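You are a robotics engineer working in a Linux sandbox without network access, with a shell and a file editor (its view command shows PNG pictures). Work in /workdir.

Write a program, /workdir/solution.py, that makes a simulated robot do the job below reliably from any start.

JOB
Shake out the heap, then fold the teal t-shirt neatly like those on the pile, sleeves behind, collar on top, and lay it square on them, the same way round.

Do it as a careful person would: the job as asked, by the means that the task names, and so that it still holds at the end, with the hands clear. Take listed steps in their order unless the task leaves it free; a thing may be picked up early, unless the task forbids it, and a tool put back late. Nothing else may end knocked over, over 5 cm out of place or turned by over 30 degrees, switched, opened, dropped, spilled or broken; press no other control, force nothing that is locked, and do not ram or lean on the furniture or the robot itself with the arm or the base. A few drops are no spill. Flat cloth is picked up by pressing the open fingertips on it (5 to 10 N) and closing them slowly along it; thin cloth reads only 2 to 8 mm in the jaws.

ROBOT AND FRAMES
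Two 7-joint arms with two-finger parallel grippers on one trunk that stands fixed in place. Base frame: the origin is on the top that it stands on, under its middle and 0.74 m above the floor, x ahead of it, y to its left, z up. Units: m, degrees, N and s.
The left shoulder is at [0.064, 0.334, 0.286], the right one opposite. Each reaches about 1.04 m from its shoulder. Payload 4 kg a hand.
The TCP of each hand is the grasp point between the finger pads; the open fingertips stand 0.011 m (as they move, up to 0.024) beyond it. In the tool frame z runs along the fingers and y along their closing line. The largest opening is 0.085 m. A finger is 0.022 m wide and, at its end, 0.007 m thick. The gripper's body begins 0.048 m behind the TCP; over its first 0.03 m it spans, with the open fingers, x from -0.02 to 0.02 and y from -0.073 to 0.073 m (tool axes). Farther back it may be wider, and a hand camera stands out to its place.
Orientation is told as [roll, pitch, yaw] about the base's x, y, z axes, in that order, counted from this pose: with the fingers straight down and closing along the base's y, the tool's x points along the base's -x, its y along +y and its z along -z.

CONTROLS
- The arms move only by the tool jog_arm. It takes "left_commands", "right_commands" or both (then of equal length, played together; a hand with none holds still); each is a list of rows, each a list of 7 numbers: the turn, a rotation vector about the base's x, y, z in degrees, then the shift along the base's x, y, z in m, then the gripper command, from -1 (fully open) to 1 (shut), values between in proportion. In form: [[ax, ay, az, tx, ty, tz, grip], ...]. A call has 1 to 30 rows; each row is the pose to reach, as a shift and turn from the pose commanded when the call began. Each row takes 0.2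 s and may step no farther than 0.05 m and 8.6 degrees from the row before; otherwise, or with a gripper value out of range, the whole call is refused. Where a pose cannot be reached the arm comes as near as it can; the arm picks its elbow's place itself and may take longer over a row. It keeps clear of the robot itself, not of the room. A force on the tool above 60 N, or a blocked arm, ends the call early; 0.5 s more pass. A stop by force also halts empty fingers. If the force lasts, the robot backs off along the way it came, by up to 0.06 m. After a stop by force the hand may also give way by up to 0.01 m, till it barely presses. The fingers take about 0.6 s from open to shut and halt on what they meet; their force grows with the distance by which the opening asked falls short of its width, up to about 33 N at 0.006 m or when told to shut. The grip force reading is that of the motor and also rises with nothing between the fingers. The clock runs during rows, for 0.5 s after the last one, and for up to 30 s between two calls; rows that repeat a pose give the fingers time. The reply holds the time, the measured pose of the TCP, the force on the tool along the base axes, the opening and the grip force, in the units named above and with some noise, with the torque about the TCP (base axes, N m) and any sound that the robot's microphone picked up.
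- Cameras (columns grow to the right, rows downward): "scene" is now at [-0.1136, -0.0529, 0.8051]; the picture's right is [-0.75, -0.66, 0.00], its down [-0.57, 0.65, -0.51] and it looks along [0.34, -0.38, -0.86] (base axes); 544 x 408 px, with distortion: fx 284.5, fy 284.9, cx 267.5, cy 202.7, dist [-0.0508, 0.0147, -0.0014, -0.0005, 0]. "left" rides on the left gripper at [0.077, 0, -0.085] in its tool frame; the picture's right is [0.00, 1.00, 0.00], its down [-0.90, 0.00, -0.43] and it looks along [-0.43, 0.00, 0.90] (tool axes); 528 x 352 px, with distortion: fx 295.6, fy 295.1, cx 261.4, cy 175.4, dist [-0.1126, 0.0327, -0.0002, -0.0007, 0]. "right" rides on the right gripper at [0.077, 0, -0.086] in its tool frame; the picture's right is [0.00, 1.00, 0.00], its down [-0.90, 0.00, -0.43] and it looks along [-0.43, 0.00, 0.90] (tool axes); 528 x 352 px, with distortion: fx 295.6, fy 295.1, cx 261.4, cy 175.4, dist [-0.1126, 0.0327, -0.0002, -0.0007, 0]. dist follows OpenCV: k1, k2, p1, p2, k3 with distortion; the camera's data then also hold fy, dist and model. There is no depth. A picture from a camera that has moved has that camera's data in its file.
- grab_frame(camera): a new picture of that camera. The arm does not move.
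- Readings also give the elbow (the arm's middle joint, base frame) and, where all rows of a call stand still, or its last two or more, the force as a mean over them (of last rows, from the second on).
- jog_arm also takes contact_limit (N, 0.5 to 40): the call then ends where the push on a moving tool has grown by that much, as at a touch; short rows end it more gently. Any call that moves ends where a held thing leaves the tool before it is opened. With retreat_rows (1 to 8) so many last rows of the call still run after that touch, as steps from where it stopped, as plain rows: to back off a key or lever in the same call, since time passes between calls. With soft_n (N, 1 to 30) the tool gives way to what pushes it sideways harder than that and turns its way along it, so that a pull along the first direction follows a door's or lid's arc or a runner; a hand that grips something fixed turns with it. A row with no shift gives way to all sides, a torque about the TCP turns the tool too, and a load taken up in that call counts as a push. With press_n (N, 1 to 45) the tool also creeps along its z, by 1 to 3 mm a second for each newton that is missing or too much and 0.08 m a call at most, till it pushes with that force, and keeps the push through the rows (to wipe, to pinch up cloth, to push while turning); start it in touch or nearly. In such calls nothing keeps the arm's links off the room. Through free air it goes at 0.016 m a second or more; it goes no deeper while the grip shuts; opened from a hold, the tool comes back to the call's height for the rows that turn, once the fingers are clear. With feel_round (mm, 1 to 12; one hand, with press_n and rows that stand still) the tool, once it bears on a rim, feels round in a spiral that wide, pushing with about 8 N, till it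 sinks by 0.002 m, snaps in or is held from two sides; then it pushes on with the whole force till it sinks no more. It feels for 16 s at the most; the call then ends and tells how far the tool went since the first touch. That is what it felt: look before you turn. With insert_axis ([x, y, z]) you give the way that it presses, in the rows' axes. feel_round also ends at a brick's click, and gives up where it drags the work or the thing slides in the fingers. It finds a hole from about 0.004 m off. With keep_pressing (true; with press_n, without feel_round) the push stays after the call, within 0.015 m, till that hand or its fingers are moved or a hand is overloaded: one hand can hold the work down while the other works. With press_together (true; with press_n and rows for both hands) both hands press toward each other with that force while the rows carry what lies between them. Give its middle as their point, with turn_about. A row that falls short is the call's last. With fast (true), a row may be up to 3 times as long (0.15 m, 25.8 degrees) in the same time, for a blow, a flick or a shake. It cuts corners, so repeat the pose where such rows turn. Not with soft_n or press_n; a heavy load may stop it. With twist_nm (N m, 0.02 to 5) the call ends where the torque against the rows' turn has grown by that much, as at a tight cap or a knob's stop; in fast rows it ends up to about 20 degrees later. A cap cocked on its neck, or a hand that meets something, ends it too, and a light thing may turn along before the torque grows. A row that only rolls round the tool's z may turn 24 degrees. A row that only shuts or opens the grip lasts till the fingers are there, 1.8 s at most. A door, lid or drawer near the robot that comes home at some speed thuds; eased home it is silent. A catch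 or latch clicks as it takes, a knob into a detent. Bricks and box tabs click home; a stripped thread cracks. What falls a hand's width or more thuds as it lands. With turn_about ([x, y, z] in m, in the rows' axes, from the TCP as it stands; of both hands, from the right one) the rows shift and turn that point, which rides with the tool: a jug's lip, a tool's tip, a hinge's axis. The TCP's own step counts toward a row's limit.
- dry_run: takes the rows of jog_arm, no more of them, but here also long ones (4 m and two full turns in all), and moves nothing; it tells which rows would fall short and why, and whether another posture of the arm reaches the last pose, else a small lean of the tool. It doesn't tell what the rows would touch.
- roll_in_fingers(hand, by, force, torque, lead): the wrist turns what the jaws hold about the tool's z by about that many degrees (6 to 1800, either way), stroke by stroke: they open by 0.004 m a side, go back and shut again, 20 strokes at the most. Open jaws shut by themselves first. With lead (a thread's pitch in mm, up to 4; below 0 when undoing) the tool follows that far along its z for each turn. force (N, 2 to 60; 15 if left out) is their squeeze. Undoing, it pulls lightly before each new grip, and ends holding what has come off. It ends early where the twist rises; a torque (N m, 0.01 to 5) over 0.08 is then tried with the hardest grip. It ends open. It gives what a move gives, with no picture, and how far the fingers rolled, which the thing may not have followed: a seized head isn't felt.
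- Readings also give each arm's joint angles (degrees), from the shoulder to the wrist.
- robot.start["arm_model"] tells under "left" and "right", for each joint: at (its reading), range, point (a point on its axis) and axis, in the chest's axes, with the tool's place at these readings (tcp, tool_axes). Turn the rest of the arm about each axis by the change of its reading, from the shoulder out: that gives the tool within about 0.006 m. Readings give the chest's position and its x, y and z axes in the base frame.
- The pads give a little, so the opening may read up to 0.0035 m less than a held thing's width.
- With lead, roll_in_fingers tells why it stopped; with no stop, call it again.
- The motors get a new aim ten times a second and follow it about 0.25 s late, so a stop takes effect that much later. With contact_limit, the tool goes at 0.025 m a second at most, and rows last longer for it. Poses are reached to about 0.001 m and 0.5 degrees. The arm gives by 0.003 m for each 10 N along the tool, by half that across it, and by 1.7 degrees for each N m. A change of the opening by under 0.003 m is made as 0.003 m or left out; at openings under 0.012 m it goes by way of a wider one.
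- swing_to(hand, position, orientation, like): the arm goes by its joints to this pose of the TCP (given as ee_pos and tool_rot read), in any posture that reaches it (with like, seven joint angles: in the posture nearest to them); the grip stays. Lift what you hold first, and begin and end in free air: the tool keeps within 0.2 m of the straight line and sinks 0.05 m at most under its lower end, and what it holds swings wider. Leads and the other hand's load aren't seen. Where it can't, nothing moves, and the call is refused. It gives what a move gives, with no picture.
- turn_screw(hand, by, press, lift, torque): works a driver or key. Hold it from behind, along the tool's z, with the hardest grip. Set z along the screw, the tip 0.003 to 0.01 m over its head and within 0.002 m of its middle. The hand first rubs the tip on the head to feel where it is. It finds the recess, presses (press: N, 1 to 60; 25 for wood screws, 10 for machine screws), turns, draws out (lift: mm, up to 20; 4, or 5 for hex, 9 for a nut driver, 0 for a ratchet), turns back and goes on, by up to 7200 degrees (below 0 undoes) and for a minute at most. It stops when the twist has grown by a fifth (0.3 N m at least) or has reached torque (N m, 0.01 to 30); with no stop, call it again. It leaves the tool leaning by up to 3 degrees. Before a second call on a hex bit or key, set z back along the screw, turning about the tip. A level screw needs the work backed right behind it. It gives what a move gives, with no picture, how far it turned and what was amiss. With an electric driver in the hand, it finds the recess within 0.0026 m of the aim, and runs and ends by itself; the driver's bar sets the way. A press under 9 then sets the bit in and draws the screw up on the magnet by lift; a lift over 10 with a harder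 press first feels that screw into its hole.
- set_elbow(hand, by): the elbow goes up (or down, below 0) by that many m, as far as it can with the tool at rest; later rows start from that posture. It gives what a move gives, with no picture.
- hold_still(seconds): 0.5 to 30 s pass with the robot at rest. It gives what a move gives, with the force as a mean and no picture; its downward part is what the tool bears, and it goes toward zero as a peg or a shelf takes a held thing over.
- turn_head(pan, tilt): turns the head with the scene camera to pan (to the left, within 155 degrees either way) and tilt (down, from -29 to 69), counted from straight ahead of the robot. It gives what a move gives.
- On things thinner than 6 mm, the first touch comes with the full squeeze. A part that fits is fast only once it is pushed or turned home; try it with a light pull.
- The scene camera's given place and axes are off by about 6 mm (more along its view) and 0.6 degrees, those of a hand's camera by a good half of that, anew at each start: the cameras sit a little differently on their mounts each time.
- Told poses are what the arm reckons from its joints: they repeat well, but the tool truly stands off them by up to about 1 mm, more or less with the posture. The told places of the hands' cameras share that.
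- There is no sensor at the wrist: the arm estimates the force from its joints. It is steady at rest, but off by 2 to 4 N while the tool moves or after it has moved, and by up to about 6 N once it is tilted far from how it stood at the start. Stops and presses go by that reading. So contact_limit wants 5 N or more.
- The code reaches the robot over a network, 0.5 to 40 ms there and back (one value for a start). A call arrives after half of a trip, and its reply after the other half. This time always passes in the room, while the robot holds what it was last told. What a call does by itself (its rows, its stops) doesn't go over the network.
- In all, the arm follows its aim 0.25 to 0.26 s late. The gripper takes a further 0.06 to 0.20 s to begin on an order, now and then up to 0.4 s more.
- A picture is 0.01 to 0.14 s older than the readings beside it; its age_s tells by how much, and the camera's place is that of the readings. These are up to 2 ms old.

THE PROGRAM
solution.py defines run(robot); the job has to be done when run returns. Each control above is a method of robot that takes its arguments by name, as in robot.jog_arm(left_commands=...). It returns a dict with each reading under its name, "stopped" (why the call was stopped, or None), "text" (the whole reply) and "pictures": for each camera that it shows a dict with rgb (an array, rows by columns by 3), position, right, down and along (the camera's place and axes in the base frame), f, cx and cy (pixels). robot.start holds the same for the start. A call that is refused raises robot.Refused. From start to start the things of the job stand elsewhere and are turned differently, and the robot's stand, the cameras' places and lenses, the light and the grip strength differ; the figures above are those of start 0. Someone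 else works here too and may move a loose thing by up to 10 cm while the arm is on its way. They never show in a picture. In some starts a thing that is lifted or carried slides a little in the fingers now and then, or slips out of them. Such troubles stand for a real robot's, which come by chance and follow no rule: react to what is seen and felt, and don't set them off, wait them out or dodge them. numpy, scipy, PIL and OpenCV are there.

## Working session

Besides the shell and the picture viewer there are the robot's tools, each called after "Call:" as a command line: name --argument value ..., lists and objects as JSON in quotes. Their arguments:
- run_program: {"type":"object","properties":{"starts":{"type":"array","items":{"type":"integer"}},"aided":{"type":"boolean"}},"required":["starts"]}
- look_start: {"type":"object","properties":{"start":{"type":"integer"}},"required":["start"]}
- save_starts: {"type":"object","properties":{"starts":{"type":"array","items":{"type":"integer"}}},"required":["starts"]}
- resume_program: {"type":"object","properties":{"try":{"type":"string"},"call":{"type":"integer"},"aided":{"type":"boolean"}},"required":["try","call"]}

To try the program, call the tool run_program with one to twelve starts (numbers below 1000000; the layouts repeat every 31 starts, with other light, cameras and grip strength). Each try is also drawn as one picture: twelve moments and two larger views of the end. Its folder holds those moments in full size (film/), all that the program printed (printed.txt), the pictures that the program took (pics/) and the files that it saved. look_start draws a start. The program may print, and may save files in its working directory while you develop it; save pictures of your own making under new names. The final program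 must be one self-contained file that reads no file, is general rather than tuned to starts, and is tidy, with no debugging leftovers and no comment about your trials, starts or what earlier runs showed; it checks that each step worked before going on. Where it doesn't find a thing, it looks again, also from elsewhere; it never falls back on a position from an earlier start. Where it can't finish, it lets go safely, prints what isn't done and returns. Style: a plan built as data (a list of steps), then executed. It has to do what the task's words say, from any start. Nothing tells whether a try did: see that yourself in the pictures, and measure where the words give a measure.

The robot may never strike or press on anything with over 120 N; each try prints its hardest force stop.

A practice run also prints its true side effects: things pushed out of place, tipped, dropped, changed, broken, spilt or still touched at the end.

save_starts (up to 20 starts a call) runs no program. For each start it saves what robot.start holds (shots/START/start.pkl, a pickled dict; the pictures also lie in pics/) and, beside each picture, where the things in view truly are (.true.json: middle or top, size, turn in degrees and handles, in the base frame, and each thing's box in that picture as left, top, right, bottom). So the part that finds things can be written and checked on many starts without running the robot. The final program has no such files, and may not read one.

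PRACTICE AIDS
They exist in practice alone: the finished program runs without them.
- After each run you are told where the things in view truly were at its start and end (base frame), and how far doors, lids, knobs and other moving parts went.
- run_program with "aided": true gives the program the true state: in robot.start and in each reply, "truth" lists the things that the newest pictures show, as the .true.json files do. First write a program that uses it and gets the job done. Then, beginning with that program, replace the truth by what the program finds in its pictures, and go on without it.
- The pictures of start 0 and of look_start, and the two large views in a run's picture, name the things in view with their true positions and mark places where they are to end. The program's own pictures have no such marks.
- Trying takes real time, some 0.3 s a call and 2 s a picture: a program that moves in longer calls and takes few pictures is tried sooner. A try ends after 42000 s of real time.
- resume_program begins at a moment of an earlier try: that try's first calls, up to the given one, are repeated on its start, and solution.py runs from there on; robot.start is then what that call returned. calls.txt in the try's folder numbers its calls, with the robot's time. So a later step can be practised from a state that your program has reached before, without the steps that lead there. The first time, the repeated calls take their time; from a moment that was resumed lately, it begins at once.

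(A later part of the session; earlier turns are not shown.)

View /workdir/pics/v.png

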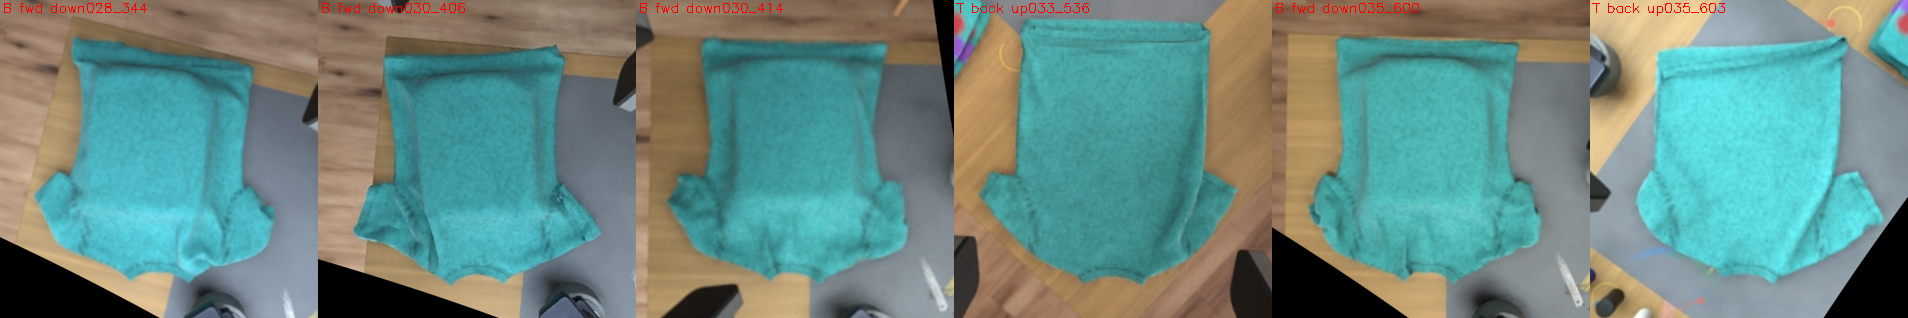

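```bash
cd /workdir/src; wc -l *.py; cat a_head.py b_arm.py c_robot.py
```

```text
    95 a_head.py
   225 b_arm.py
   280 c_robot.py
   271 d_vision.py
   411 e_routes.py
   534 f_steps.py
    79 g_plan.py
    14 t_lib.py
   125 t_mock.py
    15 t_plan.py
    21 t_state.py
     0 v0.py
    38 v1.py
     8 v10.py
    26 v11.py
     4 v12.py
     1 v13.py
     1 v14.py
     1 v15.py
     3 v16.py
     1 v17.py
     4 v18.py
    27 v19.py
     9 v2.py
    16 v3.py
     8 v4.py
    13 v5.py
    17 v6.py
    10 v7.py
    12 v8.py
    19 v9.py
   147 z_dev.py
  2435 total
"""Shake out a t-shirt, fold it like those on the pile and lay it on them.

Lengths are in metres and angles in degrees, in the robot's base frame.
"""
import itertools
from contextlib import suppress
from dataclasses import dataclass, field, replace
from functools import cached_property
from math import ceil

import cv2
import numpy as np
from scipy import ndimage
from scipy.spatial.transform import Rotation

HANDS = ('left', 'right')
UP = np.array([0.0, 0.0, 1.0])


class Trouble(Exception):
    """A step didn't work; `then` names the step to go on with."""

    def __init__(self, why, then=None):
        super().__init__(why)
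        self.then = then


class Missed(Trouble):
    """A pinch caught nothing; the cloth still lies much as it did."""


# ---------------------------------------------------------------- geometry

def norm(v):
    return np.linalg.norm(v, axis=-1)


def unit(v):
    return v / np.maximum(norm(v), 1e-9)[..., None]


def heading(angle):
    return np.stack([np.cos(np.radians(angle)), np.sin(np.radians(angle))], -1)


def bearing(v):
    return np.degrees(np.arctan2(v[..., 1], v[..., 0]))


def wrap(angle):
    return (angle + 180) % 360 - 180


def lifted(xy, z):
    """Points of the table plane, given a height."""
    xy = np.asarray(xy, float)
    return np.concatenate([xy, np.broadcast_to(z, xy.shape[:-1])[..., None]], -1)


def ring(middle, radius):
    return middle + radius * heading(np.arange(0, 360, 30))


@dataclass
class Frame:
    """Axes on the table: s runs along the angle, t to the left of it."""
    origin: np.ndarray
    angle: float

    def at(self, s, t=0.0):
        s, t = np.asarray(s)[..., None], np.asarray(t)[..., None]
        return self.origin + s * heading(self.angle) + t * heading(self.angle + 90)

    def of(self, xy):
        d = xy - self.origin
        return (d * heading(self.angle)).sum(-1), (d * heading(self.angle + 90)).sum(-1)


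@dataclass
class Box(Frame):
    """A rectangle about its origin, with the height of its top."""
    length: float
    width: float
    top: float = 0.0

    def outside(self, xy):
        """How far points lie outside the edges; below 0 inside."""
        s, t = self.of(xy)
        return np.maximum(np.abs(s) - self.length / 2, np.abs(t) - self.width / 2)

    def within(self, xy, margin):
        """The nearest point that lies so far inside the edges."""
        most = np.array([self.length, self.width]) / 2 - margin
        return self.at(*np.clip(self.of(xy), -most, most))


# ---------------------------------------------------------------- arm model
# A pose is [x, y, z, yaw, lean x, lean y]: the TCP of the upright hand, the side that its
# camera is on (the fingers close across it) and the angle by which it leans on its fingertips.

SHOULDER = {'left': np.array([0.06, 0.33, 0.286]), 'right': np.array([0.06, -0.33, 0.286])}
UPPER_ARM, FOREARM, HAND_LENGTH = 0.421, 0.314, 0.3095
FINGERTIPS = 0.018                          # where they hold cloth, beyond the TCP
HAND_CAMERA = np.array([0.077, 0.0, -0.085])
HAND_CAMERA_AXES = np.array([[0, 1, 0], [-0.9, 0, -0.43], [-0.43, 0, 0.9]]).T
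HAND_BALLS = np.array([                     # x, y, z in the tool frame, and radius
    [0, 0.018, 0, 0.014], [0, -0.018, 0, 0.014], [0, 0.036, -0.058, 0.026],
    [0, -0.036, -0.058, 0.026], [0.083, 0, -0.097, 0.032], [0, 0, -0.11, 0.045],
    [0, 0, -0.175, 0.047], [0, 0, -0.24, 0.047], [0, 0, -0.31, 0.052]])
ALONG_FOREARM, ALONG_UPPER_ARM = np.arange(1, 5)[:, None] / 4, np.arange(1, 6)[:, None] / 5
ARM_RADII = np.r_[HAND_BALLS[:, 3], np.full(9, 0.053)]
WARY_RADII = np.r_[HAND_BALLS[:, 3], np.full(9, 0.068)]     # the elbows may drift
POSTS = np.array([[0, 0, 0.057], [0.06, 0.33, 0.048], [0.06, -0.33, 0.048]])    # x, y, radius
BODY_BALLS = np.array(
    [[0, 0, z, 0.058] for z in (0.02, 0.07, 0.12)]
    + [[-0.27 * (z - 0.14), 0, z, 0.04] for z in np.arange(0.19, 0.85, 0.08)]
    + [[x, y, z, 0.061] for x, y, _ in POSTS[1:] for z in (0.03, 0.09, 0.15, 0.21)])
BALKED = {hand: [] for hand in HANDS}       # the balls of each arm at poses that it didn't reach

LEANS = {
    'fixed': np.zeros((1, 2)),
    'pinch': np.arange(-30, 31, 6)[:, None] * np.array([1.0, 0.0]),     # both tips stay level
    'free': np.vstack([np.zeros((1, 2))] + [
        size * heading(np.arange(count) * 360 / count)
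        for size, count in ((11, 8), (22, 8), (35, 12), (50, 12))])}
TOO_HARD = 20.0


@dataclass
class Key:
    """A waypoint of one hand; `freedom` and `slack` tell how its lean and yaw may vary."""
    point: np.ndarray
    yaw: float
    gap: float = 0.0
    lean: np.ndarray = field(default_factory=lambda: np.zeros(2))
    freedom: str = 'free'
    slack: float = 0.0
    step: float = 0.045
    slide: np.ndarray = field(default_factory=lambda: np.zeros(2))     # while the fingers shut
    stiff: float = 0.0      # how far beyond the fingertips the held cloth follows their lean
    sense: float = 1.0      # -1 once that cloth is turned over, which mirrors a pinch that is askew


def tool_axes(pose):
    """The tool's axes, as the columns of a matrix."""
    c, s = np.moveaxis(heading(pose[..., 3]), -1, 0)
    o = np.zeros_like(c)
    upright = np.stack([c, s, o, s, -c, o, o, o, o - 1], -1).reshape(c.shape + (3, 3))
    tilt = np.radians(np.stack([-pose[..., 5], pose[..., 4], o], -1)).reshape(-1, 3)
    return Rotation.from_rotvec(tilt).as_matrix().reshape(upright.shape) @ upright


def tcp_shift(axes):
    """How far the TCP moves as the hand leans over."""
    return -FINGERTIPS * (axes[..., 2] + UP)


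def tcp_of(pose):
    return pose[..., :3] + tcp_shift(tool_axes(pose))


def ramp(value, easy, limit):
    """A cost that starts at `easy`, is 1 at `limit` and rises steeply beyond it."""
    v = np.maximum((value - easy) / (limit - easy), 0)
    return np.minimum(v, 1) ** 2 + 3 * TOO_HARD * np.maximum(v - 1, 0)


def gap_between(balls, radii, others, other_radii):
    """The least distance between two sets of balls."""
    square = ((balls ** 2).sum(-1)[..., None] + (others ** 2).sum(-1)[..., None, :]
              - 2 * balls @ np.swapaxes(others, -1, -2))
    return (np.sqrt(np.maximum(square, 0)) - radii[:, None] - other_radii).min((-1, -2))


class Arm:
    """One arm, elbow up, at an array of poses."""

    def __init__(self, hand, pose):
        axes, shoulder = tool_axes(pose), SHOULDER[hand]
        tcp = pose[..., :3] + tcp_shift(axes)
        wrist = tcp - HAND_LENGTH * axes[..., 2]
        self.span = norm(wrist - shoulder)
        self.radius = norm((wrist - shoulder)[..., :2])
        out = unit(wrist - shoulder)
        d = np.clip(self.span, 0.12, UPPER_ARM + FOREARM - 1e-3)[..., None]
        foot = (UPPER_ARM ** 2 - FOREARM ** 2 + d * d) / (2 * d)
        rise = np.sqrt(np.maximum(UPPER_ARM ** 2 - foot ** 2, 0))
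        self.elbow = shoulder + foot * out + rise * unit(UP - out * out[..., 2:])
        along = (unit(wrist - self.elbow) * axes[..., 2]).sum(-1)
        self.bend = np.degrees(np.arccos(np.clip(along, -1, 1)))
        side = np.cross(UP, out)
        self.twist = np.degrees(np.arctan2((side * axes[..., 0]).sum(-1),
                                           -(side * axes[..., 1]).sum(-1)))
        self.hand, self.shoulder, self.wrist, self.fingers = hand, shoulder, wrist, axes[..., 2]
        self.lean = norm(pose[..., 4:6])
        wrist, elbow = wrist[..., None, :], self.elbow[..., None, :]
        self.balls = np.concatenate([
            tcp[..., None, :] + HAND_BALLS[:, :3] @ np.swapaxes(axes, -1, -2),
            wrist + ALONG_FOREARM * (elbow - wrist),
            elbow + ALONG_UPPER_ARM * (shoulder - elbow)], -2)

    def joints(self):
        """The joint angles, from the shoulder to the wrist, but for a lean to the side."""
        mirror, way = np.sign(self.shoulder[1]), bearing(self.wrist - self.shoulder)
        links = np.array([self.elbow - self.shoulder, self.wrist - self.elbow, self.fingers])
        tilts = np.degrees(np.arctan2(links[:, :2] @ heading(way), links[:, 2]))
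        shoulder, elbow, wrist = wrap(np.diff(tilts, prepend=0))
        return [-mirror * way, shoulder, 0, elbow, 0, wrist, -mirror * self.twist]

    def strain(self, pile=None):
        """The cost of nearing a joint's end, the robot's body, the table or the pile."""
        body = gap_between(self.balls[..., :-4, :], ARM_RADII[:-4],
                           BODY_BALLS[:, :3], BODY_BALLS[:, 3])
        own = norm(self.balls[..., :7, :] - self.shoulder) - ARM_RADII[:7] - 0.07
        low, radii = self.balls[..., 2:6, :], ARM_RADII[2:6]
        ground = low[..., 2] - radii
        if pile is not None:
            ground = np.minimum(ground, np.maximum(ground - pile.top,
                                                   pile.outside(low[..., :2]) - radii))
        return (ramp(self.span, 0.30, 0.262) + ramp(self.span, 0.66, 0.715)
                + ramp(self.bend, 100, 113) + ramp(self.radius, 0.25, 0.15)
                + ramp(np.abs(self.twist) + 0.4 * np.minimum(self.lean, 35), 122, 165)
                + ramp(body, 0.04, 0.012) + ramp(own.min(-1), 0.08, 0.03)
                + ramp(ground.min(-1), 0.025, 0.006)
                + TOO_HARD * sum(norm(self.balls - balls).max(-1) < 0.05 for balls in BALKED[self.hand]))

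    def crowding(self, balls):
        """The cost of nearing the other arm."""
        return ramp(gap_between(self.balls, WARY_RADII, balls, WARY_RADII), 0.055, 0.018)


class Choices:
    """The poses that one hand may take at each of its keys."""

    def __init__(self, hand, keys, turn, skew, pile):
        count = len(LEANS['free'])
        self.poses = np.zeros((len(keys), count, 6))
        extras = np.zeros((len(keys), count))
        moves = unit(np.diff([key.point[:2] for key in keys[:1] + keys], axis=0))
        for poses, extra, key, move in zip(self.poses, extras, keys, moves):
            leans = np.resize(LEANS[key.freedom], (count, 2))
            yaw = key.yaw + skew * key.slack
            poses[:, :4] = *key.point, yaw + turn
            poses[:, 4:] = Frame(key.lean, yaw).at(*leans.T)
            poses[:, :2] += key.stiff * np.sin(np.radians(poses[:, 4:] - key.lean))
            extra[:] = ((norm(leans) / (20 if key.freedom == 'pinch' else 50)) ** 2
                        + (skew * key.slack / 50) ** 2)
            if key.gap and key.freedom == 'free':       # fingers that point ahead would hook the cloth
                extra += 2 * ramp(-poses[:, 4:] @ move, 5, 28)
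        self.arm = Arm(hand, self.poses)
        self.cost = self.arm.strain(pile) + extras + ramp(norm(self.poses[..., 4:]), 55, 72)
        before, after = self.poses[:-1, :, None], self.poses[1:, None, :]
        free = np.array([key.freedom != 'pinch' for key in keys[1:]])[:, None, None]
        room = 15 + 170 * free * norm(after[..., :3] - before[..., :3])
        wanted = np.diff([key.lean for key in keys], axis=0)[:, None, None]
        jump = np.abs(self.arm.twist[1:, None, :] - self.arm.twist[:-1, :, None]) > 110
        sway = (norm(after[..., 4:] - before[..., 4:] - wanted) / room) ** 2
        self.change = sway + sway ** 2 / 2 + 5 * TOO_HARD * jump

    def best(self, other=None):
        """The cheapest chain of poses: its cost, the poses and the arm's balls."""
        cost = self.cost if other is None else self.cost + self.arm.crowding(other[:, None])
        total, back = cost[0], []
        for change, here in zip(self.change, cost[1:]):
            back.append((total[:, None] + change).argmin(0))
            total = (total[:, None] + change).min(0) + here
        chain = [total.argmin()]
        for step in reversed(back):
            chain.insert(0, step[chain[0]])
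        index = np.arange(len(chain)), chain
        return total.min(), self.poses[index], self.arm.balls[index]


@dataclass
class Route:
    """Keys of one or both hands, played together, and the poses chosen for them."""
    keys: dict
    poses: dict
    cost: float


def solve(keys, pile=None, turns=(0, 180)):
    """Choose each hand's camera side and leans so that the arms stay at ease and apart."""
    def cheapest_first(picks):
        return sorted(picks, key=lambda pick: sum(chain[0] for _, chain in pick))

    options = []
    for hand in keys:
        skews = (-1, -0.5, 0, 0.5, 1) if any(key.slack for key in keys[hand]) else (0,)
        sides = [[Choices(hand, keys[hand], turn, skew, pile) for skew in skews] for turn in turns]
        options.append([[(choice, choice.best()) for choice in side] for side in sides])
    best = Route(keys, {}, np.inf)
    for pick in cheapest_first(pick for sides in itertools.product(*options)
                               for pick in cheapest_first(itertools.product(*sides))[:7]):
        choices, alone = zip(*pick)
        least = sum(chain[0] for chain in alone)
        for first in range(len(pick)):      # the hand that gives way first
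            if least + 3 * first >= best.cost:
                break
            chains = list(alone)
            if len(pick) == 2:
                for i in (first, 1 - first, first, 1 - first):
                    chains[i] = choices[i].best(chains[1 - i][2])
            cost = sum(chain[0] for chain in chains)
            if len(pick) == 2 and cost < best.cost:     # they mustn't meet between two keys either
                one, other = (Arm(hand, (chain[1][1:] + chain[1][:-1]) / 2) for hand, chain in zip(keys, chains))
                cost += np.maximum(one.crowding(other.balls) - TOO_HARD / 2, 0).sum()
            if cost < best.cost:
                best = Route(keys, {hand: chain[1] for hand, chain in zip(keys, chains)}, cost)
    return best


def solve_either(tracks, pile=None):
    """Solve one or two tracks of keys, giving each to the hand that suits it best."""
    route = min((solve(dict(zip(hands, tracks)), pile)
                 for hands in itertools.permutations(HANDS, len(tracks))), key=lambda r: r.cost)
    if route.cost > 0.8 * TOO_HARD:         # then the fingers may close somewhat askew
        route = solve({hand: [replace(key, slack=30 * key.sense) for key in track]
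                       for hand, track in route.keys.items()}, pile)
    return route

# ---------------------------------------------------------------- moving the robot

FULL_GAP = 0.085
HOVER = 0.17                # the least height at which an arm swings
PRESS, TOUCH, BUMP, FIRM_GRIP = 7.0, 8.0, 16.0, 12.0
EMPTY_GAP, CLOTH_GAP = 0.0008, 0.02     # between these, shut fingers hold cloth
SHUT_TIPS = 0.021           # how far the shut fingers, pressed, reach beyond the TCP


def grip_command(gap):
    return float(np.clip(1 - 2 * gap / FULL_GAP, -1, 1))


def other_hand(hand):
    return HANDS[1 - HANDS.index(hand)]


def stride(a, b, step, turn):
    """How many rows it takes from one pose to the next."""
    return max(norm(b[:3] - a[:3]) / step, norm(b[3:6] - a[3:6]) / turn)


def shaded(eye, points, balls, radii):
    """Which points some balls hide from an eye."""
    rays, offsets = unit(points - eye[..., None, :]), balls - eye[..., None, :]
    along = rays @ np.swapaxes(offsets, -1, -2)
    miss = (offsets ** 2).sum(-1)[..., None, :] - along ** 2
    return ((along > 0.15) & (miss < radii ** 2)).any(-1)


def view_poses(hand, points, heights=(0.38, 0.44, 0.5, 0.56)):
    """Poses from which a hand's camera looks down on some points, and their costs."""
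    middle = (points.min(0) + points.max(0)) / 2
    home = unit(SHOULDER[hand][:2] - middle)
    yaw, height, shift = (v.ravel() for v in np.meshgrid(
        np.arange(0, 360, 20), heights, (-0.07, 0, 0.07, 0.15, 0.25)))
    eye = lifted(middle + shift[:, None] * home, height)
    lean = np.degrees(np.arctan2(shift, height))[:, None] * home - 18 * heading(yaw)
    poses = np.c_[eye, yaw, lean]
    axes = tool_axes(poses)
    poses[:, :3] -= axes @ HAND_CAMERA + tcp_shift(axes)
    local = (lifted(points, 0.0) - eye[:, None]) @ axes @ HAND_CAMERA_AXES
    x, y = np.moveaxis(local[..., :2] / np.maximum(local[..., 2:], 1e-3), -1, 0)
    arm = Arm(hand, poses)
    hidden = ((np.abs(x) > 0.86) | (np.abs(y) > 0.56) | behind_fingers(x, y)
              | shaded(eye, lifted(points, 0.0), arm.balls, ARM_RADII))
    return poses, arm.strain() + 25 * hidden.mean(-1) + 7 * height + (shift / 0.09) ** 2


class Rig:
    """The robot, moved by poses and routes."""

    def __init__(self, robot):
        self.robot, self.state = robot, dict(robot.start)
        self.gap = {hand: self.state[hand + '_width'] for hand in HANDS}
        self.camera_error = {}      # by how much each is off to its right and down, in effect

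    def call(self, name, **arguments):
        try:
            reply = getattr(self.robot, name)(**arguments)
        except self.robot.Refused as refusal:
            raise Trouble(f'the robot refused a move ({refusal})') from refusal
        self.state.update(reply)
        return reply

    def axes(self, hand):
        turn = Rotation.from_euler('xyz', self.state[hand + '_tool_rot'], degrees=True)
        return turn.as_matrix() * [-1, 1, -1]

    def pose(self, hand):
        axes = self.axes(hand)
        lean = np.degrees(np.arccos(np.clip(-axes[2, 2], -1, 1))) * unit(-axes[:2, 2])
        pose = np.r_[self.state[hand + '_ee_pos'] - tcp_shift(axes), 0, lean]
        x, y, _ = axes[:, 0] @ tool_axes(pose)
        pose[3] = -np.degrees(np.arctan2(y, x))
        return pose

    def holds(self, hand):
        return self.gap[hand] == 0 and EMPTY_GAP < self.state[hand + '_width'] < CLOTH_GAP

    def play(self, rows, **options):
        """Play rows of pose and gap for one or both hands; tells why it stopped, if it did."""
        lead = 2                        # so many rows lead to the first one
        while count := len(next(iter(rows.values()))):
            size, commands = ceil(count / ceil(count / (31 - lead))), {}
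            for hand, track in rows.items():
                turn = Rotation.from_matrix(tool_axes(track[:size]) @ self.axes(hand).T)
                moves = np.c_[turn.as_rotvec(degrees=True), tcp_of(track[:size]) - self.state[hand + '_ee_pos'],
                              [grip_command(gap) for gap in track[:size, 6]]]
                lead_in = np.linspace(np.r_[np.zeros(6), moves[0, 6]], moves[0], lead + 1)[1:-1]
                commands[hand + '_commands'] = lead_in.tolist() + moves.tolist()
                self.gap[hand] = track[size - 1, 6]
            if stopped := self.call('jog_arm', **commands, **options)['stopped']:
                return stopped
            misses = np.max([norm(track[:size, :3] - self.pose(hand)[:3]) for hand, track in rows.items()], 0)
            if misses[-1] > 0.02:       # a row that falls short ends its call
                size, lead = misses.argmin() + 1, 4
            rows = {hand: track[size:] for hand, track in rows.items()}
        return None

    def arrive(self, rows, **options):
        stopped = self.play(rows, **options)
        if stopped:
            raise Trouble(f'a move was stopped ({stopped})')
        for hand, track in rows.items():
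            if norm(track[-1, :3] - self.pose(hand)[:3]) > 0.02:
                BALKED[hand].append(Arm(hand, track[-1, :6]).balls)
                raise Trouble(f'the {hand} hand fell short')

    def rows(self, route, first=0, last=None):
        """Rows from where the hands are through some keys of a route."""
        rows = {hand: [] for hand in route.keys}
        now = {hand: self.pose(hand) for hand in route.keys}
        for hand, pose in now.items():
            yaw = route.poses[hand][first, 3]
            pose[3] = yaw + wrap(pose[3] - yaw)
        for i in range(len(next(iter(route.keys.values()))))[first:last]:
            count = 1 + int(max(stride(now[hand], route.poses[hand][i], keys[i].step,
                                       155 * keys[i].step) for hand, keys in route.keys.items()))
            for hand, keys in route.keys.items():
                way = np.linspace(now[hand], route.poses[hand][i], count + 1)[1:]
                rows[hand] += [np.r_[pose, keys[i].gap] for pose in way]
                now[hand] = way[-1]
        return {hand: np.array(track) for hand, track in rows.items()}

    def follow(self, route, first=0, last=None, **options):
        self.arrive(self.rows(route, first, last), **options)

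    def rests(self, hand):
        """Poses at which an idle hand may wait, the present one first."""
        centre = SHOULDER[hand][:2]
        return np.array([self.pose(hand)] + [[*(centre + 0.38 * heading(way)), 0.27, way, 0, 0]
                                             for way in np.sign(centre[1]) * np.array([0, 30, 60, 90])])

    def rest_beside(self, hand, balls, extra=0.0):
        """The nearest rest that keeps a hand clear of the other arm's balls, and its cost."""
        rests = self.rests(hand)
        room = gap_between(Arm(hand, rests[:, None]).balls, ARM_RADII, balls, ARM_RADII).min(-1)
        cost = ramp(room, 0.14, 0.06) + ramp(rests[:, 2], 0.12, 0.09) + extra + 0.1 * np.arange(len(rests))
        return rests[cost.argmin()], cost.min()

    def elbow_drift(self, hand):
        return norm(Arm(hand, self.pose(hand)).elbow - self.state[hand + '_elbow'])

    def raise_elbows(self):
        """Undo the sideways drift that the elbows pick up as the wrists turn."""
        for hand in HANDS:
            if self.elbow_drift(hand) > 0.14:
                self.call('set_elbow', hand=hand, by=0.2)

    def swing(self, hand, pose):
        """Take an empty hand to a pose by its joints, elbow up; tells whether the way was free."""
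        if np.allclose(pose[:3], self.pose(hand)[:3], atol=0.003) and self.elbow_drift(hand) < 0.1:
            if np.allclose(tool_axes(pose), self.axes(hand), atol=0.02):
                return True
        turn = Rotation.from_matrix(tool_axes(pose) * [-1, 1, -1])
        try:
            self.call('swing_to', hand=hand, position=tcp_of(pose).tolist(),
                      orientation=turn.as_euler('xyz', degrees=True).tolist(),
                      like=np.array(Arm(hand, pose).joints()).tolist())
        except Trouble:
            return False
        return norm(pose[:3] - self.pose(hand)[:3]) < 0.02

    def travel(self, goals):
        """Take the empty hands to their goals in turn, by way of their rests if they would meet."""
        def crowded(hand):
            idle = other_hand(hand)
            return Arm(hand, goals[hand]).crowding(Arm(idle, self.pose(idle)).balls)
        for aside in ((), HANDS[:1], HANDS[1:], HANDS):
            for hand in aside:
                self.swing(hand, self.rests(hand)[2])
            first, second = sorted(HANDS, key=crowded)
            if self.swing(first, goals[first]):
                if self.swing(second, goals[second]):
                    return True
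            elif self.swing(second, goals[second]) and self.swing(first, goals[first]):
                return True
        return False

    def approach(self, route):
        """Go to a route's first keys; a hand with no part in it waits out of the way."""
        if route.cost > 4 * TOO_HARD:
            raise Trouble('the cloth lies where the hands cannot get at it')
        goals = {hand: poses[0] for hand, poses in route.poses.items()}
        for hand in set(HANDS) - set(goals):
            busy = other_hand(hand)
            goals[hand] = self.rest_beside(hand, Arm(busy, route.poses[busy]).balls)[0]
        if not self.travel(goals):
            raise Trouble("the arms are in each other's way")

    def work_fingers(self, hands, gaps, rise=0.0, **options):
        rows = [[0, 0, 0, 0, 0, rise, grip_command(gap)] for gap in gaps]
        self.call('jog_arm', **{hand + '_commands': rows for hand in hands}, **options)
        self.gap.update({hand: gaps[-1] for hand in hands})

    def pinch(self, route, firm=True):
        """Come down from a route's first keys, press the fingertips on the cloth and close."""
        above = {hand: poses + np.r_[0.04 * UP, 0, 0, 0] for hand, poses in route.poses.items()}
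        try:
            self.follow(replace(route, poses=above), 1, 2)
            self.follow(route, 1, 2, contact_limit=BUMP)
        except Trouble as trouble:
            raise Missed(str(trouble)) from trouble
        commands = {}
        for hand, keys in route.keys.items():
            shut = [[0, 0, 0, *keys[1].slide.tolist(), 0, 1]] * (2 if keys[1].slide.any() else 1)
            commands[hand + '_commands'] = [[0] * 6 + [grip_command(keys[1].gap)]] * 3 + shut
            self.gap[hand] = 0.0
        self.call('jog_arm', **commands, press_n=PRESS)
        weak = [hand for hand in route.keys if firm and self.state[hand + '_gripper_force'] < FIRM_GRIP]
        if weak:
            self.work_fingers(weak, [0.0, 0.011, 0.0], rise=0.004)
        for hand in route.keys:
            if not self.holds(hand):
                raise Missed(f'the {hand} hand caught no cloth')

    def feel_height(self, xy):
        """The height of what lies at a place, by a light touch of the shut fingers."""
        heights = (HOVER + 0.02, HOVER - 0.04, SHUT_TIPS + 0.005, HOVER + 0.02)
        route = min((solve_either([[Key(lifted(xy, z), yaw, freedom='pinch') for z in heights]])
                     for yaw in (0, 45, 90, 135)), key=lambda option: option.cost)
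        hand, = route.keys
        self.approach(route)
        self.work_fingers([hand], [0.0])
        self.follow(route, 1, 2)
        height = np.inf
        for _ in range(4):              # a stop counts once it comes twice at the same height
            before, touched = height, self.play(self.rows(route, 2, 3), contact_limit=TOUCH)
            height = self.pose(hand)[2] - SHUT_TIPS
            if not touched or before - height < 0.006:
                break
        self.follow(route, 3)
        return min(before, height + 0.002) if touched else 0.0

    def picture(self, camera):
        """A picture at rest; a hand's fingers are first opened to its sides."""
        if camera in HANDS:
            self.work_fingers([camera], [FULL_GAP])
        data = self.call('grab_frame', camera=camera)['pictures'][camera]
        balls = np.vstack([Arm(hand, self.pose(hand)).balls for hand in HANDS] + [BODY_BALLS[:, :3]])
        return Picture(data, balls, np.r_[ARM_RADII, ARM_RADII, BODY_BALLS[:, 3]], camera in HANDS,
                       self.camera_error.get(camera, (0.0, 0.0)))

    def calibrate(self, hand, xy):
        """Find a hand camera's error from two looks at a place, with the hand turned round."""
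        poses, cost = view_poses(hand, ring(xy, 0.12), heights=(0.5,))
        eyes = tcp_of(poses) + tool_axes(poses) @ HAND_CAMERA
        pairs = (cost[:, None] + cost + 8 * heading(poses[:, None, 3] - poses[:, 3])[..., 0]
                 + 1e4 * norm(eyes[:, None] - eyes))
        idle, views = other_hand(hand), []
        for i in np.unravel_index(pairs.argmin(), pairs.shape):
            if not self.travel({hand: poses[i], idle: self.rests(idle)[3]}):
                return
            views.append(TopView(self.picture(hand), Frame(xy, 0.0), half=0.24, cell=0.001))
        shift, likeness = views[1].shift_from(views[0])
        if likeness > 0.4:
            turned = (views[1].picture.axes - views[0].picture.axes)[:, :2]
            self.camera_error[hand] = np.linalg.lstsq(turned, lifted(shift, 0.0), rcond=None)[0]

    def stand_over(self, points, shun=None):
        """Bring the hand camera with the best view of some points above them; tells whose."""
        options = []
        for hand in HANDS:
            poses, cost = view_poses(hand, points)
            now = self.pose(hand)
            cost = cost + norm(poses[:, :3] - now[:3]) + 6 * (hand == shun)
            cost += np.abs(Arm(hand, poses).twist - Arm(hand, now).twist) / 300
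            idle, unlike = other_hand(hand), np.abs(wrap(poses[:, 3] - poses[cost.argmin(), 3])) > 50
            for i in (cost.argmin(), np.where(unlike, cost, np.inf).argmin()):
                eye = tcp_of(poses[i]) + tool_axes(poses[i]) @ HAND_CAMERA
                hidden = shaded(eye, lifted(points, 0.0), Arm(idle, self.rests(idle)).balls, ARM_RADII + 0.03)
                rest, more = self.rest_beside(idle, Arm(hand, poses[i, None]).balls, 30 * hidden.mean(-1))
                options.append((cost[i] + more, hand, {hand: poses[i], idle: rest}))
        for _, hand, goals in sorted(options, key=lambda option: option[0]):
            if self.travel(goals):
                return hand
        raise Trouble("neither hand gets over the cloth to look at it")
```

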